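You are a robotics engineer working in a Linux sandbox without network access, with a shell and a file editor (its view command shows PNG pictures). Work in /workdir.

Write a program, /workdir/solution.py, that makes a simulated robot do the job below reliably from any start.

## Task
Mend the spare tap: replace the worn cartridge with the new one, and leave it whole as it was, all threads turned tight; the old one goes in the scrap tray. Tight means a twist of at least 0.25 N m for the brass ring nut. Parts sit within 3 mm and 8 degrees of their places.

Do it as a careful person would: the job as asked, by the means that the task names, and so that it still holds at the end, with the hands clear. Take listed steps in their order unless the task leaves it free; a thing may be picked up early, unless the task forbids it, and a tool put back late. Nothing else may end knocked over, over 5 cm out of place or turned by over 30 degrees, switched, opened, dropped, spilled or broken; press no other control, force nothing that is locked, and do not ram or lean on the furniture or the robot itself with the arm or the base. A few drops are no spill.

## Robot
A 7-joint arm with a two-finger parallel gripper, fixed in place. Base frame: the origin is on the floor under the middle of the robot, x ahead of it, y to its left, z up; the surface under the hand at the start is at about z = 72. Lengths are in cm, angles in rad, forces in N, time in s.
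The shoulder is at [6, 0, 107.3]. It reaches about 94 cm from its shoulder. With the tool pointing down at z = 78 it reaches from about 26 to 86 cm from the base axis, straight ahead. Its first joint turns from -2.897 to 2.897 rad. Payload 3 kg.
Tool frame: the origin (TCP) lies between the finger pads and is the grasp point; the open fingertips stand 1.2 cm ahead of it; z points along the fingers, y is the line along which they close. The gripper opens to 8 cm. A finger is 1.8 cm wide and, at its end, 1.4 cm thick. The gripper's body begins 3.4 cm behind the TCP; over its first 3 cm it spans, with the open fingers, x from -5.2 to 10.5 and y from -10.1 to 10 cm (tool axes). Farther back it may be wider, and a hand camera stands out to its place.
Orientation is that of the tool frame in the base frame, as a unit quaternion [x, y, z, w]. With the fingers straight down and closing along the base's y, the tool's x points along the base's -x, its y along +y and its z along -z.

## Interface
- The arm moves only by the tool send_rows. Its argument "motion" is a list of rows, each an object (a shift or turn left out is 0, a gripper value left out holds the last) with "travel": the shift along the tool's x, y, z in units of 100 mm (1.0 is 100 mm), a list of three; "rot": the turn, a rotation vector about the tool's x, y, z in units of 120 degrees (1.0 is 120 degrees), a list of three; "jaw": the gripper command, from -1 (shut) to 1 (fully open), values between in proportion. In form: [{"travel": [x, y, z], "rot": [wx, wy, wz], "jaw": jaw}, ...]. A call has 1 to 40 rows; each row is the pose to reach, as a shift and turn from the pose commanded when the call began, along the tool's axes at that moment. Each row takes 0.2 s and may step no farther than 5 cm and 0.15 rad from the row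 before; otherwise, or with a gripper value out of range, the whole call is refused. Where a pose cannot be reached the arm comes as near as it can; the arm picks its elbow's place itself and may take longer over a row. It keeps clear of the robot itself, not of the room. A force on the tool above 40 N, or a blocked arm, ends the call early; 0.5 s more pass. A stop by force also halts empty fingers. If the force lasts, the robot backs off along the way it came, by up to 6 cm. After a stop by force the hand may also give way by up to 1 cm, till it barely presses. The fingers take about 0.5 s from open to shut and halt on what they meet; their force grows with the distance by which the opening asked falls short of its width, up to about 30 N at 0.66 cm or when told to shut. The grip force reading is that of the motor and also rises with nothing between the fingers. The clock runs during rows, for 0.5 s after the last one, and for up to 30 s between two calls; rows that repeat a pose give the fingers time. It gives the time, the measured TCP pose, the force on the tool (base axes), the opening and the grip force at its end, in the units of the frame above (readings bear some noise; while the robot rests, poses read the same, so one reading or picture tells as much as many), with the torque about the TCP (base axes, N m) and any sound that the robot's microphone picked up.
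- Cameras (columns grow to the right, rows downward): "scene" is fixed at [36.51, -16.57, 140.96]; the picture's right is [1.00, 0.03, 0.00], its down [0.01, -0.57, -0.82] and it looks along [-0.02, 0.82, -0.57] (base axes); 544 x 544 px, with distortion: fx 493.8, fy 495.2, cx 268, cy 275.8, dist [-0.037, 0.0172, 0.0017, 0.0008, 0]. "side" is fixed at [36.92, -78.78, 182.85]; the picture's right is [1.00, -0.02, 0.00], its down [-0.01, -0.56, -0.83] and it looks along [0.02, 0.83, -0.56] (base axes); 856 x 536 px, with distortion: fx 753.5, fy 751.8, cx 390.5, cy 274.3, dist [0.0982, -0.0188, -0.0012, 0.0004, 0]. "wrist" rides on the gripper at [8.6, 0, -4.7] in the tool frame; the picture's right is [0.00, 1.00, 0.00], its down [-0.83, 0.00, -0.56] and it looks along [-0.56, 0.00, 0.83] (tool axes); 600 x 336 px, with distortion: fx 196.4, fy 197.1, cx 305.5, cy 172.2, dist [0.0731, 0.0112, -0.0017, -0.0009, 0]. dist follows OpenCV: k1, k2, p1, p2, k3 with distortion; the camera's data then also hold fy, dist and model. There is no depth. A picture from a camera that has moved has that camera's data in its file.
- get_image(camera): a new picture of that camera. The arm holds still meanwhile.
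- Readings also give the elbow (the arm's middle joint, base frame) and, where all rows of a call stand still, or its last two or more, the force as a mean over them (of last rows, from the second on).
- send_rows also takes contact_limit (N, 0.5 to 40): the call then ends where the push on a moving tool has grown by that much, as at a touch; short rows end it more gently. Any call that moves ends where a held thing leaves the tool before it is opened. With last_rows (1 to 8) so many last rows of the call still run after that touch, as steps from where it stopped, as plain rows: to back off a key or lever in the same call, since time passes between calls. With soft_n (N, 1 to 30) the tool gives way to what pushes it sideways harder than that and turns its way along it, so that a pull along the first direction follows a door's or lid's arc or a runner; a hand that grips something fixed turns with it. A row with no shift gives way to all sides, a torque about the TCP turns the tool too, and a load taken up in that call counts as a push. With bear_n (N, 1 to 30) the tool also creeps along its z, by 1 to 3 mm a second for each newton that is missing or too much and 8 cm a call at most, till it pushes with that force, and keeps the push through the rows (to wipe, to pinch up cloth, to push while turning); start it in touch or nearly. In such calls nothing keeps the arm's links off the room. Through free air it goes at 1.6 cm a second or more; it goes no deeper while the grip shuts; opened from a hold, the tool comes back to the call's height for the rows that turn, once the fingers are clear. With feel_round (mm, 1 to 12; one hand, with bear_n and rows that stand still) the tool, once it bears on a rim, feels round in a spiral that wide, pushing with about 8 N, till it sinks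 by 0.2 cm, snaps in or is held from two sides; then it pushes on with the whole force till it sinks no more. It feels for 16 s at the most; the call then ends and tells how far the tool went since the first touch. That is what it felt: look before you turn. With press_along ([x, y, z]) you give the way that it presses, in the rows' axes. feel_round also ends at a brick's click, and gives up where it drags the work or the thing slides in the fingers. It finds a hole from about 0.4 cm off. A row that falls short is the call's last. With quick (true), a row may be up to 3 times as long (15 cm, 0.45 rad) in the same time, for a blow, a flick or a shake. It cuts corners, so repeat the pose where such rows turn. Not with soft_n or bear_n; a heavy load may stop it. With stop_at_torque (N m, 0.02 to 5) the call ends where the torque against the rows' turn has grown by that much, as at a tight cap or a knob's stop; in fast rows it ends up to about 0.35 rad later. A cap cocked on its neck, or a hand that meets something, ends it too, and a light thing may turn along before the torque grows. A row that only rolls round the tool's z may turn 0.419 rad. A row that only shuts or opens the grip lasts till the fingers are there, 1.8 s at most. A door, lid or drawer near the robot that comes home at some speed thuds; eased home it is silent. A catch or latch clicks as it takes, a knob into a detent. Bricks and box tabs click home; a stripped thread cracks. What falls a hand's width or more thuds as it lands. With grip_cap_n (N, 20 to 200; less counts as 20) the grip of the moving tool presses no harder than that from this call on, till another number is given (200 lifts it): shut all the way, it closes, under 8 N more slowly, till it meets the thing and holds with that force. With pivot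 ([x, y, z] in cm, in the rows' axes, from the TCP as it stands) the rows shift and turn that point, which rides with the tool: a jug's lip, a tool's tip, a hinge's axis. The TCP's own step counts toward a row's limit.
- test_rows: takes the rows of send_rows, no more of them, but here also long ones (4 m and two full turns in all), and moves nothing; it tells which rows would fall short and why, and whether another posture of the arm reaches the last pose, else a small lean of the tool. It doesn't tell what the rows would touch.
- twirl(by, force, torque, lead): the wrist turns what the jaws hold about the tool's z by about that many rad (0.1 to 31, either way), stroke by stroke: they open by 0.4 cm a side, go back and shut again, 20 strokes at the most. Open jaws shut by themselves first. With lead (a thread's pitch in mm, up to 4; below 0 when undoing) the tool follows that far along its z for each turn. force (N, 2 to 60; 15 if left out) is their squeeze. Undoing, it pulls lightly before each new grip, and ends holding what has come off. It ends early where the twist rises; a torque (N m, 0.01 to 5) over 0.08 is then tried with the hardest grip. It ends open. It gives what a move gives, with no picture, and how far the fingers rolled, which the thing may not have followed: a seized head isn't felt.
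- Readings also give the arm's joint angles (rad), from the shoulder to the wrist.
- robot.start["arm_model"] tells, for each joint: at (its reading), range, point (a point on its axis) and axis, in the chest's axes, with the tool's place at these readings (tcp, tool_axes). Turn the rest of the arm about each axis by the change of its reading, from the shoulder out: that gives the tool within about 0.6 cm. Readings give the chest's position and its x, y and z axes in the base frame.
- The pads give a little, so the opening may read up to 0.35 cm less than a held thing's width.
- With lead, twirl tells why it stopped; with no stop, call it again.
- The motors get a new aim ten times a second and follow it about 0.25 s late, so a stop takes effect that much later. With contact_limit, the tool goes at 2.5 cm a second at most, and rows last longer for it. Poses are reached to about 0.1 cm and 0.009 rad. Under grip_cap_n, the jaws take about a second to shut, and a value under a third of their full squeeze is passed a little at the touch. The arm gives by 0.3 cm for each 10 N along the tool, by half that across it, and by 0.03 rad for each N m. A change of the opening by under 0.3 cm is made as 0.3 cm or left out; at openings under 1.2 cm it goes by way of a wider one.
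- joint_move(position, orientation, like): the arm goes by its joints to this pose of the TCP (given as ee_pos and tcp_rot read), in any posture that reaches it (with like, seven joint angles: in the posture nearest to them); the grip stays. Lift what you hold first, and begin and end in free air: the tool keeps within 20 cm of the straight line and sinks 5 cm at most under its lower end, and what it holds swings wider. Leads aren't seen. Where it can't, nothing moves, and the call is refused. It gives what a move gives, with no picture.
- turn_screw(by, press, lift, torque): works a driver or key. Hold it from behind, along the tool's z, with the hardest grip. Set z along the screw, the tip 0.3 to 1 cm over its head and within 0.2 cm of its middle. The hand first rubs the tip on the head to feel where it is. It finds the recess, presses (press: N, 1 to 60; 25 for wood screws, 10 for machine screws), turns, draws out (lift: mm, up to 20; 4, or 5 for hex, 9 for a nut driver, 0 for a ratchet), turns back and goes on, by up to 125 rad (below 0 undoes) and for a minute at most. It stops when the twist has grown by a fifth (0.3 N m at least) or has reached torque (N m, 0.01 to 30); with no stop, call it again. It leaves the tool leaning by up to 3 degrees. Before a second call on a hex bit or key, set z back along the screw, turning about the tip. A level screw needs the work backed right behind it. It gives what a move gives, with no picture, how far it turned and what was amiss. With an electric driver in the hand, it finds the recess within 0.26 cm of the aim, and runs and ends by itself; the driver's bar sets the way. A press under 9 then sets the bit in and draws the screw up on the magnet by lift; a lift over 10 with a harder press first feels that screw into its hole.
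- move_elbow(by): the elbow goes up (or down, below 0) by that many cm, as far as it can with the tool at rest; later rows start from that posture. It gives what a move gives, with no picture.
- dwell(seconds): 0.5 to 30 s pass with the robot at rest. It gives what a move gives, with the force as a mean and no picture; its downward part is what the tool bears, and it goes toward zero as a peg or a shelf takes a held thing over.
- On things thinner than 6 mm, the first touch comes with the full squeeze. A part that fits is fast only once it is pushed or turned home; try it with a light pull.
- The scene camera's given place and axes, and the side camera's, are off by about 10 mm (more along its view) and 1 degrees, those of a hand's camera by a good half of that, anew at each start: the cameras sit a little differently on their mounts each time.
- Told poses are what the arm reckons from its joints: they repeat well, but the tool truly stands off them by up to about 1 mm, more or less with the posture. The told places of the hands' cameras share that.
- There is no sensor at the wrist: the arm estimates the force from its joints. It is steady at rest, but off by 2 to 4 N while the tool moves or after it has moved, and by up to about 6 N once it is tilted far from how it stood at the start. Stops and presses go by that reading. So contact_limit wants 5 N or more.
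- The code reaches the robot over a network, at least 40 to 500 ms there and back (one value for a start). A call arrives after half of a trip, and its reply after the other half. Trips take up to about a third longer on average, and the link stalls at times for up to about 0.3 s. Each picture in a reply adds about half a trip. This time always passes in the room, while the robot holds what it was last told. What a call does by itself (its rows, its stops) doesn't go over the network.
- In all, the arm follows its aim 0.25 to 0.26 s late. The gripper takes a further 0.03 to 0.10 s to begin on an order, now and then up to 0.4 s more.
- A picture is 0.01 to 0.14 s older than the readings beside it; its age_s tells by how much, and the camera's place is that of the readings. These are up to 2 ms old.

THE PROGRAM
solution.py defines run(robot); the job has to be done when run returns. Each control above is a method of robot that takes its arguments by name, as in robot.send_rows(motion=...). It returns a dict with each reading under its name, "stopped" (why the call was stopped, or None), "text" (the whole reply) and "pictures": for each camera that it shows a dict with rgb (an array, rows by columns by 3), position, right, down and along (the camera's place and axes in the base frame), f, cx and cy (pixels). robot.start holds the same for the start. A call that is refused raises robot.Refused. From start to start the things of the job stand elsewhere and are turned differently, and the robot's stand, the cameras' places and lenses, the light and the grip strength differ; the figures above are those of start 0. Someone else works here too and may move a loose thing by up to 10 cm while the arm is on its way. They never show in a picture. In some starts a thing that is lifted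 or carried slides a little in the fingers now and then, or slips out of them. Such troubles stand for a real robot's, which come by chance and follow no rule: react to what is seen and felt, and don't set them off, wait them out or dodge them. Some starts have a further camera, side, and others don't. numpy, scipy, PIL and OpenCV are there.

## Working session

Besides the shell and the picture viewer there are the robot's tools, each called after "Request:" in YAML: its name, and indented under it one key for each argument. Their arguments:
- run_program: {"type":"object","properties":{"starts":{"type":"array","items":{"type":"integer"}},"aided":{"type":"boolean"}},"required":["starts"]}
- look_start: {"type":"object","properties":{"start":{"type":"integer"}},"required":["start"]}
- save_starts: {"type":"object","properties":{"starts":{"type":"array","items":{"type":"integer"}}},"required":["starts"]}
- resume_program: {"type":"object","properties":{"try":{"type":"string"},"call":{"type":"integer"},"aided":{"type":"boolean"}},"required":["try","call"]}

Start 0 reads:
time_s: 0.0
ee_pos: [2.79, 51.2, 108.12]
tcp_rot: [-0.001, 1.0, 0.001, 0.0]
ft_force: [0.0, 0.0, 0.0]
wrist_torque: [0.0, 0.0, 0.0]
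gripper_width: 8.02
grasp_force: 0.1
joint angles: [0.951, -0.141, 0.658, 2.171, 0.098, 1.084, 1.559]
elbow: [3.1, 4.61, 139.5]
chest position: [0.02, 0.01, 107.29]
chest axes: [[1.0, 0.0, 0.0], [0.0, 1.0, 0.0], [0.0, 0.0, 1.0]]
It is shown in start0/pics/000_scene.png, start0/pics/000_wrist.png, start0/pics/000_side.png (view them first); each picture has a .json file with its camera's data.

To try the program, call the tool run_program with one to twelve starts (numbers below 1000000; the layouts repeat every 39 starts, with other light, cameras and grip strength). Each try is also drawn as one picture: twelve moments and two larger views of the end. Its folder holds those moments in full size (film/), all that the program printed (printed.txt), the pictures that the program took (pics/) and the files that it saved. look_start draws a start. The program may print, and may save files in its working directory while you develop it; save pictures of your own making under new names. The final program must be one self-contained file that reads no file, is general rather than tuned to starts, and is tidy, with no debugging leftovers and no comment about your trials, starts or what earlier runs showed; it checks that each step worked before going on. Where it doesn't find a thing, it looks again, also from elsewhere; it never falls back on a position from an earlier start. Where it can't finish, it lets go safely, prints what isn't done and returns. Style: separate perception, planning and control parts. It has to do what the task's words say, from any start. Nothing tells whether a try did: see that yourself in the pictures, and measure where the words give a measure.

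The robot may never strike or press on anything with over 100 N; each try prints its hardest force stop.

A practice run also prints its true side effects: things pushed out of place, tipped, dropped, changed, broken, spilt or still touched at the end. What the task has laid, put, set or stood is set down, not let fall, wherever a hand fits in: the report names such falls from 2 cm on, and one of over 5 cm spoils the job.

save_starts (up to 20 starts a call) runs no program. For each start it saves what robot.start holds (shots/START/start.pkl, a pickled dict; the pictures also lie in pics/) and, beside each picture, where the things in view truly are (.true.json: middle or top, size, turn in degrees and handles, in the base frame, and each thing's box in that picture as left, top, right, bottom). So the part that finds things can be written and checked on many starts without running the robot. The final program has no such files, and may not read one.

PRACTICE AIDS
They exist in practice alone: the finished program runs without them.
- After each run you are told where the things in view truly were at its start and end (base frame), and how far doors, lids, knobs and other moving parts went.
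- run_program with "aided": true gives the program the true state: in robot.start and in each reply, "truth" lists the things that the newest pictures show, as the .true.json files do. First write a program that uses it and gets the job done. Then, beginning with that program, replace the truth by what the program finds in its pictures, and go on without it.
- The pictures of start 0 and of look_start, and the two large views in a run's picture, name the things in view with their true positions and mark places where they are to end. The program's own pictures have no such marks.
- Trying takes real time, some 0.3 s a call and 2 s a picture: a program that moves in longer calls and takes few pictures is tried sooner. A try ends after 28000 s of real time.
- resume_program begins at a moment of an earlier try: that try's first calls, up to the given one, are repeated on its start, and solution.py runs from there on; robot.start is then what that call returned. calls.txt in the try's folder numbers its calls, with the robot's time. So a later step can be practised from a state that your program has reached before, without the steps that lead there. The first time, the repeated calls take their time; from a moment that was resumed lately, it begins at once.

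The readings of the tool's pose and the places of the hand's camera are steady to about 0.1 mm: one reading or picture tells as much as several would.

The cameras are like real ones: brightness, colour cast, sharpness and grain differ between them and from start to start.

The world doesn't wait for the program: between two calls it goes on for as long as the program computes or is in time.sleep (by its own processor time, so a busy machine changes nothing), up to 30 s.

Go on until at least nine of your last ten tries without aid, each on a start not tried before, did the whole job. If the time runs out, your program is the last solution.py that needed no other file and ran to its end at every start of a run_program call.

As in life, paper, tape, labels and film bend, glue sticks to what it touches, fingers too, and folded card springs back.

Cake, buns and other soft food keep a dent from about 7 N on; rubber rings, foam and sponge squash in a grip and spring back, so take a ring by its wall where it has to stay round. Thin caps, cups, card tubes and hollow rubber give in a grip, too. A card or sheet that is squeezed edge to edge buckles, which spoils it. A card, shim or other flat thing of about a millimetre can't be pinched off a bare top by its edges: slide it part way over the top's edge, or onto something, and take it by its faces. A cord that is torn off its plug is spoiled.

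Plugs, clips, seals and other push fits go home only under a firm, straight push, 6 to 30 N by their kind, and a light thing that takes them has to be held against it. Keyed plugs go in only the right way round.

```bash
cd /workdir; ls -laR . | head -50; cat start0/pics/*.json; python3 -c "import cv2, scipy, numpy; print(cv2.__version__, scipy.__version__, numpy.__version__)"; nproc; free -g
```

```text
.:
total 16
drwxr-xr-x  4 agent agent 4096 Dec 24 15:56 .
drwxr-xr-x 22 root  root  4096 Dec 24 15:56 ..
drwxr-xr-x  2 agent agent 4096 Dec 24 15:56 pics
drwxr-xr-x  3 agent agent 4096 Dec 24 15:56 start0

./pics:
total 8
drwxr-xr-x 2 agent agent 4096 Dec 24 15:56 .
drwxr-xr-x 4 agent agent 4096 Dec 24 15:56 ..

./start0:
total 12
drwxr-xr-x 3 agent agent 4096 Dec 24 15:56 .
drwxr-xr-x 4 agent agent 4096 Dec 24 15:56 ..
drwxr-xr-x 2 agent agent 4096 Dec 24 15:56 pics

./start0/pics:
total 1316
drwxr-xr-x 2 agent agent   4096 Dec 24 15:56 .
drwxr-xr-x 3 agent agent   4096 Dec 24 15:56 ..
-rw-r--r-- 1 agent agent    273 Jan  1  1970 000_scene.json
-rw-r--r-- 1 agent agent 385706 Jan  1  1970 000_scene.png
-rw-r--r-- 1 agent agent    276 Jan  1  1970 000_side.json
-rw-r--r-- 1 agent agent 690747 Jan  1  1970 000_side.png
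-rw-r--r-- 1 agent agent    269 Jan  1  1970 000_wrist.json
-rw-r--r-- 1 agent agent 244704 Jan  1  1970 000_wrist.png
{"position": [36.51, -16.57, 140.96], "right": [0.9997, 0.0261, 0.0], "down": [0.0148, -0.5672, -0.8234], "along": [-0.0215, 0.8232, -0.5674], "f": 493.8, "cx": 268.0, "cy": 275.8, "fy": 495.2, "dist": [-0.037, 0.0172, 0.0017, 0.0008, 0], "model": "radial", "age_s": 0.038}{"position": [36.92, -78.78, 182.85], "right": [0.9998, -0.0189, 0.0], "down": [-0.0107, -0.5644, -0.8254], "along": [0.0156, 0.8253, -0.5645], "f": 753.5, "cx": 390.5, "cy": 274.3, "fy": 751.8, "dist": [0.0982, -0.0188, -0.0012, 0.0004, 0], "model": "radial", "age_s": 0.021}{"position": [-5.77, 51.16, 112.9], "right": [0.0004, 1.0, 0.0019], "down": [0.8271, -0.0014, 0.562], "along": [0.562, 0.0014, -0.8271], "f": 196.4, "cx": 305.5, "cy": 172.2, "fy": 197.1, "dist": [0.0731, 0.0112, -0.0017, -0.0009, 0], "model": "radial", "age_s": 0.049}4.12.0 1.16.1 2.3.5
2
               total        used        free      shared  buff/cache   available
Mem:               3           0           3           0           0           3
Swap:              0           0           0
```

View /workdir/start0/pics/000_scene.png

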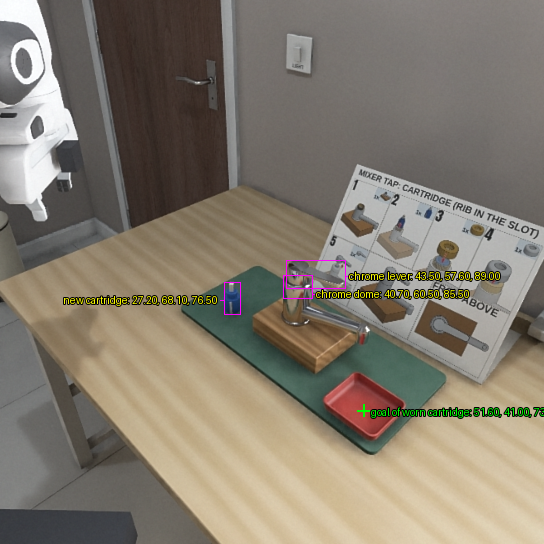

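View /workdir/start0/pics/000_wrist.png

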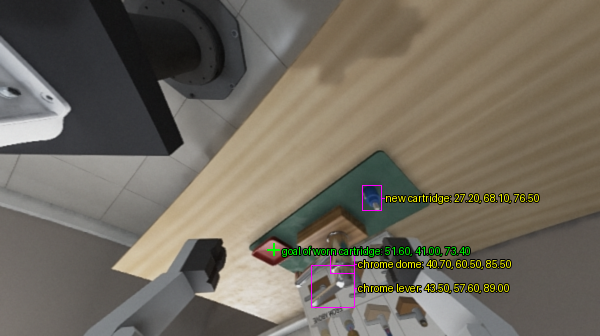

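View /workdir/start0/pics/000_side.png

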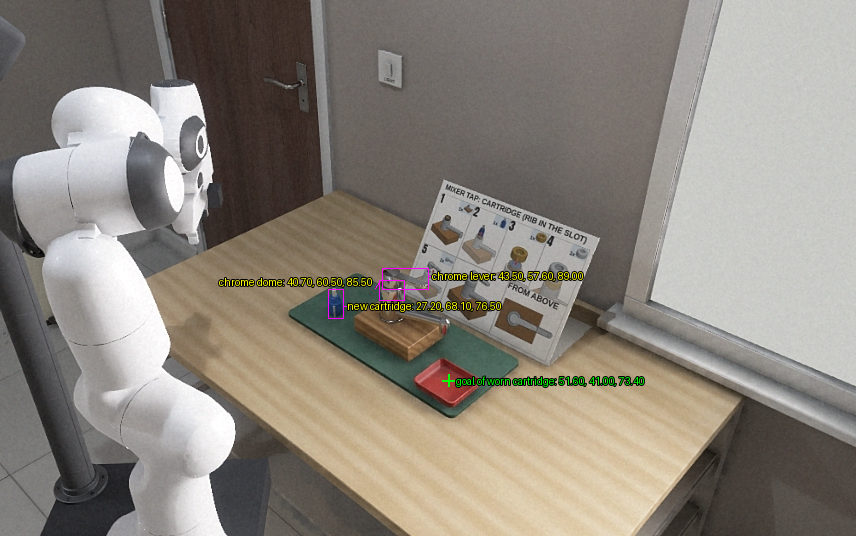

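Request:
save_starts:
  starts: [0,1,2,3,4,5,6,7,8,9,10,11,12,13,14,15,16,17,18,19]

```text
shots/0: start.pkl, pics/000_scene.true.json, pics/000_wrist.true.json, pics/000_side.true.json
shots/1: start.pkl, pics/000_scene.true.json, pics/000_wrist.true.json, pics/000_side.true.json
shots/2: start.pkl, pics/000_scene.true.json, pics/000_wrist.true.json, pics/000_side.true.json
shots/3: start.pkl, pics/000_scene.true.json, pics/000_wrist.true.json, pics/000_side.true.json
shots/4: start.pkl, pics/000_scene.true.json, pics/000_wrist.true.json, pics/000_side.true.json
shots/5: start.pkl, pics/000_scene.true.json, pics/000_wrist.true.json, pics/000_side.true.json
shots/6: start.pkl, pics/000_scene.true.json, pics/000_wrist.true.json, pics/000_side.true.json
shots/7: start.pkl, pics/000_scene.true.json, pics/000_wrist.true.json, pics/000_side.true.json
shots/8: start.pkl, pics/000_scene.true.json, pics/000_wrist.true.json, pics/000_side.true.json
shots/9: start.pkl, pics/000_scene.true.json, pics/000_wrist.true.json, pics/000_side.true.json
shots/10: start.pkl, pics/000_scene.true.json, pics/000_wrist.true.json, pics/000_side.true.json
shots/11: start.pkl, pics/000_scene.true.json, pics/000_wrist.true.json, pics/000_side.true.json
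shots/12: start.pkl, pics/000_scene.true.json, pics/000_wrist.true.json, pics/000_side.true.json
shots/13: start.pkl, pics/000_scene.true.json, pics/000_wrist.true.json, pics/000_side.true.json
shots/14: start.pkl, pics/000_scene.true.json, pics/000_wrist.true.json, pics/000_side.true.json
shots/15: start.pkl, pics/000_scene.true.json, pics/000_wrist.true.json, pics/000_side.true.json
shots/16: start.pkl, pics/000_scene.true.json, pics/000_wrist.true.json, pics/000_side.true.json
shots/17: start.pkl, pics/000_scene.true.json, pics/000_wrist.true.json, pics/000_side.true.json
shots/18: start.pkl, pics/000_scene.true.json, pics/000_wrist.true.json, pics/000_side.true.json
shots/19: start.pkl, pics/000_scene.true.json, pics/000_wrist.true.json, pics/000_side.true.json
```

Request:
save_starts:
  starts: [20,21,22,23,24,25,26,27,28,29,30,31,32,33,34,35,36,37,38,39]

```text
shots/20: start.pkl, pics/000_scene.true.json, pics/000_wrist.true.json, pics/000_side.true.json
shots/21: start.pkl, pics/000_scene.true.json, pics/000_wrist.true.json, pics/000_side.true.json
shots/22: start.pkl, pics/000_scene.true.json, pics/000_wrist.true.json, pics/000_side.true.json
shots/23: start.pkl, pics/000_scene.true.json, pics/000_wrist.true.json, pics/000_side.true.json
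shots/24: start.pkl, pics/000_scene.true.json, pics/000_wrist.true.json, pics/000_side.true.json
shots/25: start.pkl, pics/000_scene.true.json, pics/000_wrist.true.json, pics/000_side.true.json
shots/26: start.pkl, pics/000_scene.true.json, pics/000_wrist.true.json, pics/000_side.true.json
shots/27: start.pkl, pics/000_scene.true.json, pics/000_wrist.true.json, pics/000_side.true.json
shots/28: start.pkl, pics/000_scene.true.json, pics/000_wrist.true.json, pics/000_side.true.json
shots/29: start.pkl, pics/000_scene.true.json, pics/000_wrist.true.json, pics/000_side.true.json
shots/30: start.pkl, pics/000_scene.true.json, pics/000_wrist.true.json, pics/000_side.true.json
shots/31: start.pkl, pics/000_scene.true.json, pics/000_wrist.true.json, pics/000_side.true.json
shots/32: start.pkl, pics/000_scene.true.json, pics/000_wrist.true.json, pics/000_side.true.json
shots/33: start.pkl, pics/000_scene.true.json, pics/000_wrist.true.json, pics/000_side.true.json
shots/34: start.pkl, pics/000_scene.true.json, pics/000_wrist.true.json, pics/000_side.true.json
shots/35: start.pkl, pics/000_scene.true.json, pics/000_wrist.true.json, pics/000_side.true.json
shots/36: start.pkl, pics/000_scene.true.json, pics/000_wrist.true.json, pics/000_side.true.json
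shots/37: start.pkl, pics/000_scene.true.json, pics/000_wrist.true.json, pics/000_side.true.json
shots/38: start.pkl, pics/000_scene.true.json, pics/000_wrist.true.json, pics/000_side.true.json
shots/39: start.pkl, pics/000_scene.true.json, pics/000_wrist.true.json, pics/000_side.true.json
```

```bash
cd /workdir; ls shots/0 shots/0/pics; cat shots/0/pics/*.true.json; python3 -c "
import pickle
s=pickle.load(open('shots/0/start.pkl','rb'))
for k,v in s.items():
    if k=='pictures':
        for c,p in v.items():
            print(c,{a:(b if a!='rgb' else b.shape) for a,b in p.items()})
    else: print(k,repr(v))
"
```

```text
shots/0:
pics
start.pkl

shots/0/pics:
000_scene.json
000_scene.png
000_scene.true.json
000_side.json
000_side.png
000_side.true.json
000_wrist.json
000_wrist.png
000_wrist.true.json
{"time_s": 0.0, "things": [{"name": "new cartridge", "centre": [27.2, 68.1, 76.5], "size": [3.5, 3.7, 6.9], "yaw": -5.0, "tilt": 0, "foot_top_z": [73.0, 79.9], "box": [224, 282, 240, 314]}, {"name": "chrome dome", "centre": [40.7, 60.5, 85.5], "size": [5.5, 5.5, 2.6], "yaw": -45.0, "tilt": 0, "foot_top_z": [84.2, 86.8], "box": [283, 275, 312, 298]}, {"name": "chrome lever", "centre": [43.5, 57.6, 89.0], "size": [12.5, 4.4, 4.3], "yaw": -45.0, "tilt": 0, "foot_top_z": [86.8, 91.2], "box": [286, 260, 345, 288]}, {"name": "scrap tray", "top": [51.6, 41.0, 73.4], "size": [9.8, 8.8], "yaw": -45.0}]}{"time_s": 0.0, "things": [{"name": "new cartridge", "centre": [27.2, 68.1, 76.5], "size": [3.5, 3.7, 6.9], "yaw": -5.0, "tilt": 0, "foot_top_z": [73.0, 79.9], "box": [328, 289, 343, 318]}, {"name": "chrome dome", "centre": [40.7, 60.5, 85.5], "size": [5.5, 5.5, 2.6], "yaw": -45.0, "tilt": 0, "foot_top_z": [84.2, 86.8], "box": [379, 280, 404, 300]}, {"name": "chrome lever", "centre":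 [43.5, 57.6, 89.0], "size": [12.5, 4.4, 4.3], "yaw": -45.0, "tilt": 0, "foot_top_z": [86.8, 91.2], "box": [382, 268, 428, 289]}, {"name": "scrap tray", "top": [51.6, 41.0, 73.4], "size": [9.8, 8.8], "yaw": -45.0}]}{"time_s": 0.0, "things": [{"name": "new cartridge", "centre": [27.2, 68.1, 76.5], "size": [3.5, 3.7, 6.9], "yaw": -5.0, "tilt": 0, "foot_top_z": [73.0, 79.9], "box": [362, 185, 381, 210]}, {"name": "chrome dome", "centre": [40.7, 60.5, 85.5], "size": [5.5, 5.5, 2.6], "yaw": -45.0, "tilt": 0, "foot_top_z": [84.2, 86.8], "box": [330, 253, 354, 273]}, {"name": "chrome lever", "centre": [43.5, 57.6, 89.0], "size": [12.5, 4.4, 4.3], "yaw": -45.0, "tilt": 0, "foot_top_z": [86.8, 91.2], "box": [311, 265, 354, 307]}, {"name": "scrap tray", "top": [51.6, 41.0, 73.4], "size": [9.8, 8.8], "yaw": -45.0}]}stopped None
text 'time_s: 0.0\nee_pos: [2.79, 51.2, 108.12]\ntcp_rot: [-0.001, 1.0, 0.001, 0.0]\nft_force: [0.0, 0.0, 0.0]\nwrist_torque: [0.0, 0.0, 0.0]\ngripper_width: 8.02\ngrasp_force: 0.1\njoint angles: [0.951, -0.141, 0.658, 2.171, 0.098, 1.084, 1.559]\nelbow: [3.1, 4.61, 139.5]\nchest position: [0.02, 0.01, 107.29]\nchest axes: [[1.0, 0.0, 0.0], [0.0, 1.0, 0.0], [0.0, 0.0, 1.0]]'
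time_s 0.0
ee_pos [2.79, 51.2, 108.12]
tcp_rot [-0.001, 1.0, 0.001, 0.0]
ft_force [0.0, 0.0, 0.0]
wrist_torque [0.0, 0.0, 0.0]
gripper_width 8.02
grasp_force 0.1
joint angles [0.951, -0.141, 0.658, 2.171, 0.098, 1.084, 1.559]
elbow [3.1, 4.61, 139.5]
chest position [0.02, 0.01, 107.29]
chest axes [[1.0, 0.0, 0.0], [0.0, 1.0, 0.0], [0.0, 0.0, 1.0]]
scene {'position': array([ 36.51, -16.57, 140.96]), 'right': array([0.9997, 0.0261, 0.    ]), 'down': array([ 0.0148, -0.5672, -0.8234]), 'along': array([-0.0215,  0.8232, -0.5674]), 'f': 493.8, 'cx': 268.0, 'cy': 275.8, 'fy': 495.2, 'dist': array([-0.037 ,  0.0172,  0.0017,  0.0008,  0.    ]), 'model': 'radial', 'age_s': 0.038, 'rgb': (544, 544, 3)}
wrist {'position': array([ -5.77,  51.16, 112.9 ]), 'right': array([4.0e-04, 1.0e+00, 1.9e-03]), 'down': array([ 0.8271, -0.0014,  0.562 ]), 'along': array([ 0.562 ,  0.0014, -0.8271]), 'f': 196.4, 'cx': 305.5, 'cy': 172.2, 'fy': 197.1, 'dist': array([ 0.0731,  0.0112, -0.0017, -0.0009,  0.    ]), 'model': 'radial', 'age_s': 0.049, 'rgb': (336, 600, 3)}
side {'position': array([ 36.92, -78.78, 182.85]), 'right': array([ 0.9998, -0.0189,  0.    ]), 'down': array([-0.0107, -0.5644, -0.8254]), 'along': array([ 0.0156,  0.8253, -0.5645]), 'f': 753.5, 'cx': 390.5, 'cy': 274.3, 'fy': 751.8, 'dist': array([ 0.0982, -0.0188, -0.0012,  0.0004,  0.    ]), 'model': 'radial', 'age_s': 0.021, 'rgb': (536, 856, 3)}
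arm_model {'at': [0.95173, -0.1405, 0.65834, 2.17084, 0.09739, 1.08298, 1.55858], 'range': [[-2.86234, 2.86234], [-1.72788, 1.72788], [-2.86234, 2.86234], [0.10472, 3.03687], [-2.86234, 2.86234], [-0.57596, 3.12414], [-3.64774, 2.07694]], 'point': [[6.0, 0.0, 0.0], [6.0, 0.0, 0.0], [3.43, -3.61, 31.29], [3.07, 4.59, 32.2], [2.69, 42.37, 21.5], [2.69, 42.37, 21.5], [2.79, 51.19, 10.81]], 'axis': [[0.0, 0.0, 1.0], [-0.8144, 0.5803, 0.0], [-0.0813, -0.1141, 0.9901], [-0.9957, -0.0342, -0.0857], [0.0099, 0.8838, -0.4677], [-0.9999, 0.0113, 0.0003], [-0.0003, 0.0011, -1.0]], 'slides': [False, False, False, False, False, False, False], 'tcp': [2.79, 51.2, 0.81], 'tool_axes': [[-1.0, -0.0009, 0.0003], [-0.0009, 1.0, 0.0011], [-0.0003, 0.0011, -1.0]]}
```

```bash
cd /workdir; cat > tmp_list.py <<'E'
import pickle, json, glob, numpy as np
for i in range(40):
    s=pickle.load(open(f'shots/{i}/start.pkl','rb'))
    th={}
    for f in glob.glob(f'shots/{i}/pics/*.true.json'):
        for t in json.load(open(f))['things']:
            th[t['name']]=t
    print(i, s['ee_pos'], s['tcp_rot'], s['chest position'], list(s['pictures']), s['joint angles'])
    for n,t in th.items():
        print('     ',n,t.get('centre',t.get('top')),t['size'],t['yaw'],t.get('foot_top_z'))
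E
python3 tmp_list.py
```

```text
0 [2.79, 51.2, 108.12] [-0.001, 1.0, 0.001, 0.0] [0.02, 0.01, 107.29] ['scene', 'wrist', 'side'] [0.951, -0.141, 0.658, 2.171, 0.098, 1.084, 1.559]
      new cartridge [27.2, 68.1, 76.5] [3.5, 3.7, 6.9] -5.0 [73.0, 79.9]
      chrome dome [40.7, 60.5, 85.5] [5.5, 5.5, 2.6] -45.0 [84.2, 86.8]
      chrome lever [43.5, 57.6, 89.0] [12.5, 4.4, 4.3] -45.0 [86.8, 91.2]
      scrap tray [51.6, 41.0, 73.4] [9.8, 8.8] -45.0 None
1 [32.3, 40.45, 112.65] [0.0, 1.0, 0.0, 0.0] [-0.02, -0.0, 107.32] ['scene', 'wrist', 'side'] [0.993, -0.234, 0.0, 2.185, 0.0, 1.19, 0.993]
      new cartridge [41.3, 69.7, 76.5] [3.5, 3.7, 6.9] 123.0 [73.0, 79.9]
      chrome dome [51.3, 64.0, 85.5] [5.5, 5.5, 2.6] -45.0 [84.2, 86.8]
      chrome lever [54.1, 61.1, 89.0] [12.5, 4.4, 4.3] -45.0 [86.8, 91.2]
      scrap tray [62.2, 44.5, 73.4] [9.8, 8.8] -45.0 None
2 [15.74, 49.92, 106.99] [0.002, 1.0, 0.001, 0.001] [0.01, 0.01, 107.31] ['scene', 'wrist', 'side'] [1.367, -0.113, 0.012, 2.206, 0.0, 1.049, 1.381]
      new cartridge [41.0, 66.1, 76.5] [3.5, 3.7, 6.9] -88.0 [73.0, 79.9]
      chrome dome [51.3, 56.9, 85.5] [5.5, 5.5, 2.6] -45.0 [84.2, 86.8]
      chrome lever [54.1, 54.0, 89.0] [12.5, 4.4, 4.3] -45.0 [86.8, 91.2]
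      scrap tray [62.2, 37.5, 73.4] [9.8, 8.8] -45.0 None
3 [-1.07, 40.22, 113.68] [0.0, 1.0, 0.0, 0.0] [-0.0, -0.0, 107.31] ['scene', 'wrist', 'side'] [1.141, -0.546, 0.51, 2.367, 0.269, 1.272, 1.506]
      new cartridge [33.4, 69.2, 76.5] [3.5, 3.7, 6.9] 31.0 [73.0, 79.9]
      chrome dome [44.2, 64.0, 85.5] [5.5, 5.5, 2.6] -45.0 [84.2, 86.8]
      chrome lever [47.1, 61.1, 89.0] [12.5, 4.4, 4.3] -45.0 [86.8, 91.2]
      scrap tray [55.2, 44.5, 73.4] [9.8, 8.8] -45.0 None
4 [1.23, 38.14, 108.86] [0.0, 1.0, 0.0, 0.001] [-0.0, 0.02, 107.31] ['scene', 'wrist', 'side'] [1.148, -0.592, 0.49, 2.532, 0.29, 1.161, 1.447]
      new cartridge [36.7, 67.5, 76.5] [3.5, 3.7, 6.9] -79.0 [73.0, 79.9]
      chrome dome [47.7, 60.5, 85.5] [5.5, 5.5, 2.6] -45.0 [84.2, 86.8]
      chrome lever [50.6, 57.6, 89.0] [12.5, 4.4, 4.3] -45.0 [86.8, 91.2]
      scrap tray [58.7, 41.0, 73.4] [9.8, 8.8] -45.0 None
5 [29.44, 45.1, 114.92] [0.0, 1.0, 0.0, 0.0] [0.01, -0.0, 107.32] ['scene', 'wrist', 'side'] [1.073, -0.164, 0.017, 2.053, 0.003, 1.251, 1.089]
      new cartridge [33.7, 68.3, 76.5] [3.5, 3.7, 6.9] 116.0 [73.0, 79.9]
      chrome dome [44.2, 64.0, 85.5] [5.5, 5.5, 2.6] -45.0 [84.2, 86.8]
      chrome lever [47.1, 61.1, 89.0] [12.5, 4.4, 4.3] -45.0 [86.8, 91.2]
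      scrap tray [55.2, 44.5, 73.4] [9.8, 8.8] -45.0 None
6 [26.39, 42.06, 106.6] [-0.002, 1.0, -0.003, 0.002] [-0.0, -0.0, 107.32] ['scene', 'wrist', 'side'] [1.107, -0.23, 0.014, 2.34, -0.002, 1.035, 1.115]
      new cartridge [43.9, 69.1, 76.5] [3.5, 3.7, 6.9] 64.0 [73.0, 79.9]
      chrome dome [54.8, 60.5, 85.5] [5.5, 5.5, 2.6] -45.0 [84.2, 86.8]
      chrome lever [57.7, 57.6, 89.0] [12.5, 4.4, 4.3] -45.0 [86.8, 91.2]
      scrap tray [65.8, 41.0, 73.4] [9.8, 8.8] -45.0 None
7 [38.33, 6.9, 109.58] [0.0, 1.0, 0.0, 0.0] [0.01, 0.0, 107.31] ['scene', 'wrist', 'side'] [0.298, -0.719, -0.077, 2.658, -0.054, 1.201, 0.26]
      new cartridge [38.8, 58.7, 76.5] [3.5, 3.7, 6.9] 113.0 [73.0, 79.9]
      chrome dome [51.3, 49.9, 85.5] [5.5, 5.5, 2.6] -45.0 [84.2, 86.8]
      chrome lever [54.1, 47.0, 89.0] [12.5, 4.4, 4.3] -45.0 [86.8, 91.2]
      scrap tray [62.2, 30.4, 73.4] [9.8, 8.8] -45.0 None
8 [28.72, 43.76, 111.57] [0.0, 1.0, 0.0, 0.0] [0.01, 0.01, 107.32] ['scene', 'wrist', 'side'] [1.091, -0.195, 0.002, 2.173, 0.0, 1.164, 1.093]
      new cartridge [34.3, 54.0, 76.5] [3.5, 3.7, 6.9] -5.0 [73.0, 79.9]
      chrome dome [47.7, 46.3, 85.5] [5.5, 5.5, 2.6] -45.0 [84.2, 86.8]
      chrome lever [50.6, 43.4, 89.0] [12.5, 4.4, 4.3] -45.0 [86.8, 91.2]
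      scrap tray [58.7, 26.9, 73.4] [9.8, 8.8] -45.0 None
      spare tap [51.4, 42.6, 79.3] [23.5, 12.0, 12.6] -45.0 [73.0, 85.6]
      green work board [49.1, 44.9, 72.5] [52.0, 24.0, 1.0] -45.0 [72.0, 73.0]
9 [38.08, 40.96, 107.13] [0.002, 1.0, -0.001, 0.001] [0.01, -0.01, 107.31] ['scene', 'wrist', 'side'] [0.899, -0.079, 0.009, 2.162, -0.002, 1.059, 0.911]
      new cartridge [28.7, 63.0, 76.5] [3.5, 3.7, 6.9] -17.0 [73.0, 79.9]
      chrome dome [40.7, 53.4, 85.5] [5.5, 5.5, 2.6] -45.0 [84.2, 86.8]
      chrome lever [43.5, 50.5, 89.0] [12.5, 4.4, 4.3] -45.0 [86.8, 91.2]
      scrap tray [51.6, 33.9, 74.1] [11.0, 10.0, 2.2] -45.0 [73.0, 75.2]
      spare tap [44.4, 49.7, 79.3] [23.5, 12.0, 12.6] -45.0 [73.0, 85.6]
      green work board [42.1, 52.0, 72.5] [52.0, 24.0, 1.0] -45.0 [72.0, 73.0]
10 [43.01, 22.36, 108.41] [0.0, 1.0, 0.0, -0.001] [0.0, 0.01, 107.31] ['scene', 'wrist', 'side'] [0.518, -0.358, 0.023, 2.416, 0.009, 1.086, 0.536]
      new cartridge [44.9, 64.6, 76.5] [3.5, 3.7, 6.9] -5.0 [73.0, 79.9]
      chrome dome [58.3, 56.9, 85.5] [5.5, 5.5, 2.6] -45.0 [84.2, 86.8]
      chrome lever [61.2, 54.0, 89.0] [12.5, 4.4, 4.3] -45.0 [86.8, 91.2]
      scrap tray [69.3, 37.5, 73.4] [9.8, 8.8] -45.0 None
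11 [44.85, 28.01, 114.66] [0.0, 1.0, 0.0, 0.0] [0.02, -0.0, 107.31] ['scene', 'wrist', 'side'] [0.597, -0.253, 0.026, 2.152, 0.007, 1.243, 0.62]
      new cartridge [32.5, 72.8, 76.5] [3.5, 3.7, 6.9] 130.0 [73.0, 79.9]
      chrome dome [44.2, 64.0, 85.5] [5.5, 5.5, 2.6] -45.0 [84.2, 86.8]
      chrome lever [47.1, 61.1, 89.0] [12.5, 4.4, 4.3] -45.0 [86.8, 91.2]
      scrap tray [55.2, 44.5, 73.4] [9.8, 8.8] -45.0 None
12 [38.83, 13.43, 106.77] [-0.001, 1.0, -0.001, 0.001] [0.0, -0.0, 107.3] ['scene', 'wrist', 'side'] [0.452, -0.606, -0.058, 2.658, -0.038, 1.087, 0.419]
      new cartridge [26.0, 72.7, 76.5] [3.5, 3.7, 6.9] -3.0 [73.0, 79.9]
      chrome dome [40.7, 60.5, 85.5] [5.5, 5.5, 2.6] -45.0 [84.2, 86.8]
      chrome lever [43.5, 57.6, 89.0] [12.5, 4.4, 4.3] -45.0 [86.8, 91.2]
      scrap tray [51.6, 41.0, 73.4] [9.8, 8.8] -45.0 None
13 [40.08, 9.14, 105.91] [0.0, 1.0, 0.0, 0.002] [-0.01, -0.01, 107.29] ['scene', 'wrist', 'side'] [0.278, -0.604, -0.014, 2.681, -0.009, 1.061, 0.271]
      new cartridge [38.1, 67.2, 76.5] [3.5, 3.7, 6.9] 118.0 [73.0, 79.9]
      chrome dome [51.3, 56.9, 85.5] [5.5, 5.5, 2.6] -45.0 [84.2, 86.8]
      chrome lever [54.1, 54.0, 89.0] [12.5, 4.4, 4.3] -45.0 [86.8, 91.2]
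      scrap tray [62.2, 37.5, 73.4] [9.8, 8.8] -45.0 None
14 [16.95, 47.05, 112.38] [-0.002, 1.0, 0.0, 0.001] [0.0, -0.01, 107.3] ['scene', 'wrist', 'side'] [1.337, -0.23, 0.005, 2.189, -0.002, 1.182, 1.34]
      new cartridge [25.8, 78.6, 76.5] [3.5, 3.7, 6.9] -149.0 [73.0, 79.9]
      chrome dome [40.7, 67.5, 85.5] [5.5, 5.5, 2.6] -45.0 [84.2, 86.8]
      chrome lever [43.5, 64.7, 89.0] [12.5, 4.4, 4.3] -45.0 [86.8, 91.2]
      scrap tray [51.6, 48.1, 73.4] [9.8, 8.8] -45.0 None
15 [18.23, 50.32, 113.96] [-0.001, 1.0, -0.002, 0.002] [-0.0, -0.0, 107.31] ['scene', 'wrist', 'side'] [1.33, -0.131, 0.003, 2.04, -0.003, 1.234, 1.332]
      new cartridge [34.3, 68.1, 76.5] [3.5, 3.7, 6.9] -5.0 [73.0, 79.9]
      chrome dome [47.7, 60.5, 85.5] [5.5, 5.5, 2.6] -45.0 [84.2, 86.8]
      chrome lever [50.6, 57.6, 89.0] [12.5, 4.4, 4.3] -45.0 [86.8, 91.2]
      scrap tray [58.7, 41.0, 73.4] [9.8, 8.8] -45.0 None
16 [41.74, 19.58, 112.27] [-0.001, 1.0, -0.001, 0.0] [0.01, 0.01, 107.3] ['scene', 'wrist', 'side'] [0.482, -0.464, 0.017, 2.407, 0.007, 1.199, 0.494]
      new cartridge [30.8, 71.7, 76.5] [3.5, 3.7, 6.9] -5.0 [73.0, 79.9]
      chrome dome [44.2, 64.0, 85.5] [5.5, 5.5, 2.6] -45.0 [84.2, 86.8]
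      chrome lever [47.1, 61.1, 89.0] [12.5, 4.4, 4.3] -45.0 [86.8, 91.2]
      scrap tray [55.2, 44.5, 73.4] [9.8, 8.8] -45.0 None
17 [6.92, 39.91, 114.66] [0.0, 1.0, 0.001, -0.001] [-0.01, -0.0, 107.3] ['scene', 'wrist', 'side'] [1.197, -0.529, 0.295, 2.375, 0.155, 1.278, 1.407]
      new cartridge [44.9, 64.6, 76.5] [3.5, 3.7, 6.9] -5.0 [73.0, 79.9]
      chrome dome [58.3, 56.9, 85.5] [5.5, 5.5, 2.6] -45.0 [84.2, 86.8]
      chrome lever [61.2, 54.0, 89.0] [12.5, 4.4, 4.3] -45.0 [86.8, 91.2]
      scrap tray [69.3, 37.5, 73.4] [9.8, 8.8] -45.0 None
18 [3.56, 46.01, 111.3] [0.0, 1.0, 0.0, 0.0] [-0.01, 0.0, 107.3] ['scene', 'wrist', 'side'] [1.03, -0.344, 0.541, 2.274, 0.188, 1.171, 1.47]
      new cartridge [41.4, 68.1, 76.5] [3.5, 3.7, 6.9] -5.0 [73.0, 79.9]
      chrome dome [54.8, 60.5, 85.5] [5.5, 5.5, 2.6] -45.0 [84.2, 86.8]
      chrome lever [57.7, 57.6, 89.0] [12.5, 4.4, 4.3] -45.0 [86.8, 91.2]
      scrap tray [65.8, 41.0, 73.4] [9.8, 8.8] -45.0 None
19 [26.26, 43.86, 107.08] [0.001, 1.0, 0.0, 0.0] [0.01, 0.0, 107.31] ['scene', 'wrist', 'side'] [1.134, -0.188, 0.003, 2.285, 0.0, 1.047, 1.14]
      new cartridge [35.4, 79.0, 76.5] [3.5, 3.7, 6.9] 30.0 [73.0, 79.9]
      chrome dome [47.7, 67.5, 85.5] [5.5, 5.5, 2.6] -45.0 [84.2, 86.8]
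      chrome lever [50.6, 64.7, 89.0] [12.5, 4.4, 4.3] -45.0 [86.8, 91.2]
      scrap tray [58.7, 48.1, 73.4] [9.8, 8.8] -45.0 None
      spare tap [51.4, 63.8, 79.3] [23.5, 12.0, 12.6] -45.0 [73.0, 85.6]
20 [-1.27, 49.64, 108.05] [-0.001, 1.0, 0.0, -0.001] [0.02, -0.0, 107.29] ['scene', 'wrist', 'side'] [0.953, -0.194, 0.73, 2.208, 0.148, 1.084, 1.6]
      new cartridge [30.6, 66.4, 76.5] [3.5, 3.7, 6.9] -140.0 [73.0, 79.9]
      chrome dome [44.2, 56.9, 85.5] [5.5, 5.5, 2.6] -45.0 [84.2, 86.8]
      chrome lever [47.1, 54.0, 89.0] [12.5, 4.4, 4.3] -45.0 [86.8, 91.2]
      scrap tray [55.2, 37.5, 73.4] [9.8, 8.8] -45.0 None
21 [23.12, 38.98, 106.56] [-0.001, 1.0, 0.001, 0.0] [-0.0, 0.01, 107.3] ['scene', 'wrist', 'side'] [1.138, -0.363, 0.017, 2.47, 0.007, 1.033, 1.15]
      new cartridge [28.9, 68.5, 76.5] [3.5, 3.7, 6.9] -67.0 [73.0, 79.9]
      chrome dome [40.7, 60.5, 85.5] [5.5, 5.5, 2.6] -45.0 [84.2, 86.8]
      chrome lever [43.5, 57.6, 89.0] [12.5, 4.4, 4.3] -45.0 [86.8, 91.2]
      scrap tray [51.6, 41.0, 74.1] [11.0, 10.0, 2.2] -45.0 [73.0, 75.2]
      spare tap [44.4, 56.7, 79.3] [23.5, 12.0, 12.6] -45.0 [73.0, 85.6]
      green work board [42.1, 59.0, 72.5] [52.0, 24.0, 1.0] -45.0 [72.0, 73.0]
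22 [37.87, 9.23, 106.68] [0.0, 1.0, 0.001, 0.0] [-0.01, -0.01, 107.3] ['scene', 'wrist', 'side'] [0.897, -0.808, -0.557, 2.698, -0.421, 1.201, 0.651]
      new cartridge [39.4, 63.6, 76.5] [3.5, 3.7, 6.9] 145.0 [73.0, 79.9]
      chrome dome [51.3, 56.9, 85.5] [5.5, 5.5, 2.6] -45.0 [84.2, 86.8]
      chrome lever [54.1, 54.0, 89.0] [12.5, 4.4, 4.3] -45.0 [86.8, 91.2]
      scrap tray [62.2, 37.5, 73.4] [9.8, 8.8] -45.0 None
23 [14.9, 41.88, 108.65] [0.0, 1.0, 0.0, 0.0] [0.01, -0.0, 107.29] ['scene', 'wrist', 'side'] [1.339, -0.375, 0.021, 2.424, 0.009, 1.091, 1.354]
      new cartridge [33.0, 76.2, 76.5] [3.5, 3.7, 6.9] -20.0 [73.0, 79.9]
      chrome dome [47.7, 67.5, 85.5] [5.5, 5.5, 2.6] -45.0 [84.2, 86.8]
      chrome lever [50.6, 64.7, 89.0] [12.5, 4.4, 4.3] -45.0 [86.8, 91.2]
      scrap tray [58.7, 48.1, 73.4] [9.8, 8.8] -45.0 None
24 [45.39, 1.44, 109.5] [0.0, 1.0, 0.0, -0.001] [-0.01, 0.01, 107.31] ['scene', 'wrist', 'side'] [0.03, -0.49, 0.007, 2.501, 0.003, 1.134, 0.035]
      new cartridge [45.2, 60.1, 76.5] [3.5, 3.7, 6.9] -9.0 [73.0, 79.9]
      chrome dome [54.8, 53.4, 85.5] [5.5, 5.5, 2.6] -45.0 [84.2, 86.8]
      chrome lever [57.7, 50.5, 89.0] [12.5, 4.4, 4.3] -45.0 [86.8, 91.2]
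      scrap tray [65.8, 33.9, 73.4] [9.8, 8.8] -45.0 None
25 [36.41, 29.19, 114.47] [0.0, 1.0, 0.0, 0.0] [0.02, -0.02, 107.29] ['scene', 'wrist', 'side'] [0.74, -0.431, 0.021, 2.323, 0.009, 1.25, 0.757]
      new cartridge [33.6, 77.7, 76.5] [3.5, 3.7, 6.9] -101.0 [73.0, 79.9]
      chrome dome [47.7, 67.5, 85.5] [5.5, 5.5, 2.6] -45.0 [84.2, 86.8]
      chrome lever [50.6, 64.7, 89.0] [12.5, 4.4, 4.3] -45.0 [86.8, 91.2]
      scrap tray [58.7, 48.1, 73.4] [9.8, 8.8] -45.0 None
26 [18.47, 49.77, 112.3] [0.0, 1.0, 0.0, 0.0] [-0.01, 0.0, 107.3] ['scene', 'wrist', 'side'] [1.319, -0.138, 0.005, 2.093, 0.0, 1.187, 1.325]
      new cartridge [35.4, 78.5, 76.5] [3.5, 3.7, 6.9] -152.0 [73.0, 79.9]
      chrome dome [47.7, 67.5, 85.5] [5.5, 5.5, 2.6] -45.0 [84.2, 86.8]
      chrome lever [50.6, 64.7, 89.0] [12.5, 4.4, 4.3] -45.0 [86.8, 91.2]
      scrap tray [58.7, 48.1, 73.4] [9.8, 8.8] -45.0 None
27 [31.57, 36.79, 112.31] [0.001, 1.0, 0.0, 0.0] [-0.0, 0.01, 107.31] ['scene', 'wrist', 'side'] [0.946, -0.337, 0.016, 2.293, 0.005, 1.185, 0.96]
      new cartridge [43.4, 66.8, 76.5] [3.5, 3.7, 6.9] -49.0 [73.0, 79.9]
      chrome dome [54.8, 60.5, 85.5] [5.5, 5.5, 2.6] -45.0 [84.2, 86.8]
      chrome lever [57.7, 57.6, 89.0] [12.5, 4.4, 4.3] -45.0 [86.8, 91.2]
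      scrap tray [65.8, 41.0, 73.4] [9.8, 8.8] -45.0 None
28 [44.73, 19.12, 110.41] [0.0, 1.0, 0.0, -0.001] [0.0, 0.01, 107.3] ['scene', 'wrist', 'side'] [0.452, -0.375, 0.007, 2.379, 0.003, 1.138, 0.456]
      new cartridge [41.5, 69.2, 76.5] [3.5, 3.7, 6.9] -92.0 [73.0, 79.9]
      chrome dome [51.3, 64.0, 85.5] [5.5, 5.5, 2.6] -45.0 [84.2, 86.8]
      chrome lever [54.1, 61.1, 89.0] [12.5, 4.4, 4.3] -45.0 [86.8, 91.2]
      scrap tray [62.2, 44.5, 73.4] [9.8, 8.8] -45.0 None
29 [48.54, 20.27, 111.99] [0.0, 1.0, 0.0, 0.0] [-0.01, 0.02, 107.28] ['scene', 'wrist', 'side'] [0.421, -0.264, 0.021, 2.232, 0.007, 1.175, 0.44]
      new cartridge [34.1, 63.0, 76.5] [3.5, 3.7, 6.9] 29.0 [73.0, 79.9]
      chrome dome [47.7, 53.4, 85.5] [5.5, 5.5, 2.6] -45.0 [84.2, 86.8]
      chrome lever [50.6, 50.5, 89.0] [12.5, 4.4, 4.3] -45.0 [86.8, 91.2]
      scrap tray [58.7, 33.9, 74.1] [11.0, 10.0, 2.2] -45.0 [73.0, 75.2]
30 [38.7, 13.71, 110.86] [0.0, 1.0, -0.001, 0.0] [0.01, -0.0, 107.3] ['scene', 'wrist', 'side'] [0.367, -0.637, 0.028, 2.573, 0.016, 1.204, 0.384]
      new cartridge [44.2, 70.2, 76.5] [3.5, 3.7, 6.9] -171.0 [73.0, 79.9]
      chrome dome [54.8, 60.5, 85.5] [5.5, 5.5, 2.6] -45.0 [84.2, 86.8]
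      chrome lever [57.7, 57.6, 89.0] [12.5, 4.4, 4.3] -45.0 [86.8, 91.2]
      scrap tray [65.8, 41.0, 73.4] [9.8, 8.8] -45.0 None
31 [39.22, 12.18, 108.02] [0.0, 1.0, 0.0, 0.0] [-0.0, -0.01, 107.3] ['scene', 'wrist', 'side'] [0.415, -0.62, -0.058, 2.635, -0.037, 1.126, 0.384]
      new cartridge [30.3, 71.9, 76.5] [3.5, 3.7, 6.9] -178.0 [73.0, 79.9]
      chrome dome [40.7, 67.5, 85.5] [5.5, 5.5, 2.6] -45.0 [84.2, 86.8]
      chrome lever [43.5, 64.7, 89.0] [12.5, 4.4, 4.3] -45.0 [86.8, 91.2]
      scrap tray [51.6, 48.1, 73.4] [9.8, 8.8] -45.0 None
32 [14.7, 38.92, 113.16] [0.0, 1.0, 0.0, 0.0] [0.0, 0.0, 107.28] ['scene', 'wrist', 'side'] [1.335, -0.497, 0.014, 2.412, 0.007, 1.229, 1.346]
      new cartridge [32.9, 57.8, 76.5] [3.5, 3.7, 6.9] -123.0 [73.0, 79.9]
      chrome dome [47.7, 46.3, 85.5] [5.5, 5.5, 2.6] -45.0 [84.2, 86.8]
      chrome lever [50.6, 43.4, 89.0] [12.5, 4.4, 4.3] -45.0 [86.8, 91.2]
      scrap tray [58.7, 26.9, 73.4] [9.8, 8.8] -45.0 None
33 [14.25, 52.87, 112.73] [0.0, 1.0, 0.001, 0.0] [-0.0, 0.0, 107.31] ['scene', 'wrist', 'side'] [1.361, -0.075, 0.052, 2.011, 0.005, 1.204, 1.412]
      new cartridge [41.6, 71.6, 76.5] [3.5, 3.7, 6.9] -148.0 [73.0, 79.9]
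      chrome dome [51.3, 64.0, 85.5] [5.5, 5.5, 2.6] -45.0 [84.2, 86.8]
      chrome lever [54.1, 61.1, 89.0] [12.5, 4.4, 4.3] -45.0 [86.8, 91.2]
      scrap tray [62.2, 44.5, 73.4] [9.8, 8.8] -45.0 None
34 [16.99, 43.46, 107.72] [0.001, 1.0, -0.001, 0.0] [-0.0, 0.0, 107.31] ['scene', 'wrist', 'side'] [1.304, -0.302, 0.017, 2.382, 0.007, 1.063, 1.319]
      new cartridge [45.9, 68.0, 76.5] [3.5, 3.7, 6.9] 13.0 [73.0, 79.9]
      chrome dome [54.8, 60.5, 85.5] [5.5, 5.5, 2.6] -45.0 [84.2, 86.8]
      chrome lever [57.7, 57.6, 89.0] [12.5, 4.4, 4.3] -45.0 [86.8, 91.2]
      scrap tray [65.8, 41.0, 73.4] [9.8, 8.8] -45.0 None
35 [27.84, 48.59, 113.16] [0.001, 1.0, 0.0, 0.0] [-0.01, 0.0, 107.29] ['scene', 'wrist', 'side'] [1.145, -0.084, 0.003, 2.009, 0.0, 1.216, 1.15]
      new cartridge [38.7, 75.6, 76.5] [3.5, 3.7, 6.9] -115.0 [73.0, 79.9]
      chrome dome [47.7, 67.5, 85.5] [5.5, 5.5, 2.6] -45.0 [84.2, 86.8]
      chrome lever [50.6, 64.7, 89.0] [12.5, 4.4, 4.3] -45.0 [86.8, 91.2]
      scrap tray [58.7, 48.1, 73.4] [9.8, 8.8] -45.0 None
36 [35.52, 43.28, 105.07] [0.0, 1.0, 0.0, 0.0] [-0.01, -0.01, 107.31] ['scene', 'wrist', 'side'] [0.972, -0.049, 0.0, 2.182, 0.0, 1.009, 0.972]
      new cartridge [38.2, 68.8, 76.5] [3.5, 3.7, 6.9] 15.0 [73.0, 79.9]
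      chrome dome [47.7, 60.5, 85.5] [5.5, 5.5, 2.6] -45.0 [84.2, 86.8]
      chrome lever [50.6, 57.6, 89.0] [12.5, 4.4, 4.3] -45.0 [86.8, 91.2]
      scrap tray [58.7, 41.0, 74.1] [11.0, 10.0, 2.2] -45.0 [73.0, 75.2]
      spare tap [51.4, 56.7, 79.3] [23.5, 12.0, 12.6] -45.0 [73.0, 85.6]
      green work board [49.1, 59.0, 72.5] [52.0, 24.0, 1.0] -45.0 [72.0, 73.0]
37 [46.14, 21.32, 109.9] [0.0, 1.0, 0.0, 0.0] [0.0, -0.0, 107.3] ['scene', 'wrist', 'side'] [0.489, -0.302, 0.0, 2.323, 0.0, 1.119, 0.489]
      new cartridge [35.7, 62.2, 76.5] [3.5, 3.7, 6.9] -20.0 [73.0, 79.9]
      chrome dome [47.7, 53.4, 85.5] [5.5, 5.5, 2.6] -45.0 [84.2, 86.8]
      chrome lever [50.6, 50.5, 89.0] [12.5, 4.4, 4.3] -45.0 [86.8, 91.2]
      scrap tray [58.7, 33.9, 74.1] [11.0, 10.0, 2.2] -45.0 [73.0, 75.2]
38 [3.27, 38.49, 112.22] [-0.001, 1.0, 0.001, 0.0] [-0.01, 0.01, 107.3] ['scene', 'wrist', 'side'] [1.161, -0.592, 0.41, 2.461, 0.237, 1.239, 1.428]
      new cartridge [35.5, 71.8, 76.5] [3.5, 3.7, 6.9] -82.0 [73.0, 79.9]
      chrome dome [47.7, 60.5, 85.5] [5.5, 5.5, 2.6] -45.0 [84.2, 86.8]
      chrome lever [50.6, 57.6, 89.0] [12.5, 4.4, 4.3] -45.0 [86.8, 91.2]
      scrap tray [58.7, 41.0, 73.4] [9.8, 8.8] -45.0 None
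39 [19.45, 43.72, 105.03] [0.0, 1.0, -0.001, 0.0] [-0.0, -0.01, 107.29] ['scene', 'wrist', 'side'] [1.26, -0.244, 0.012, 2.396, 0.003, 0.991, 1.271]
      new cartridge [27.2, 68.1, 76.5] [3.5, 3.7, 6.9] -5.0 [73.0, 79.9]
      chrome dome [40.7, 60.5, 85.5] [5.5, 5.5, 2.6] -45.0 [84.2, 86.8]
      chrome lever [43.5, 57.6, 89.0] [12.5, 4.4, 4.3] -45.0 [86.8, 91.2]
      scrap tray [51.6, 41.0, 73.4] [9.8, 8.8] -45.0 None
      spare tap [44.4, 56.7, 79.3] [23.5, 12.0, 12.6] -45.0 [73.0, 85.6]
      green work board [42.1, 59.0, 72.5] [52.0, 24.0, 1.0] -45.0 [72.0, 73.0]
```

```bash
cd /workdir; mkdir -p v; python3 -c "
import cv2, numpy as np
for cam in ['scene','wrist']:
  for k in range(2):
    ims=[]
    for i in range(20*k,20*k+20):
        im=cv2.imread(f'shots/{i}/pics/000_{cam}.png')
        im=cv2.resize(im,(400,400) if cam=='scene' else (400,224),interpolation=cv2.INTER_AREA)
        cv2.putText(im,str(i),(5,25),0,0.8,(0,255,255),2)
        ims.append(im)
    cv2.imwrite(f'v/{cam}{k}.png',np.vstack([np.hstack(ims[r*5:r*5+5]) for r in range(4)]))
im=cv2.imread('shots/0/pics/000_scene.png')[150:470,170:544]
cv2.imwrite('v/z.png',cv2.resize(im,None,fx=4,fy=4,interpolation=cv2.INTER_CUBIC))
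"
```

```text
(no output)
```

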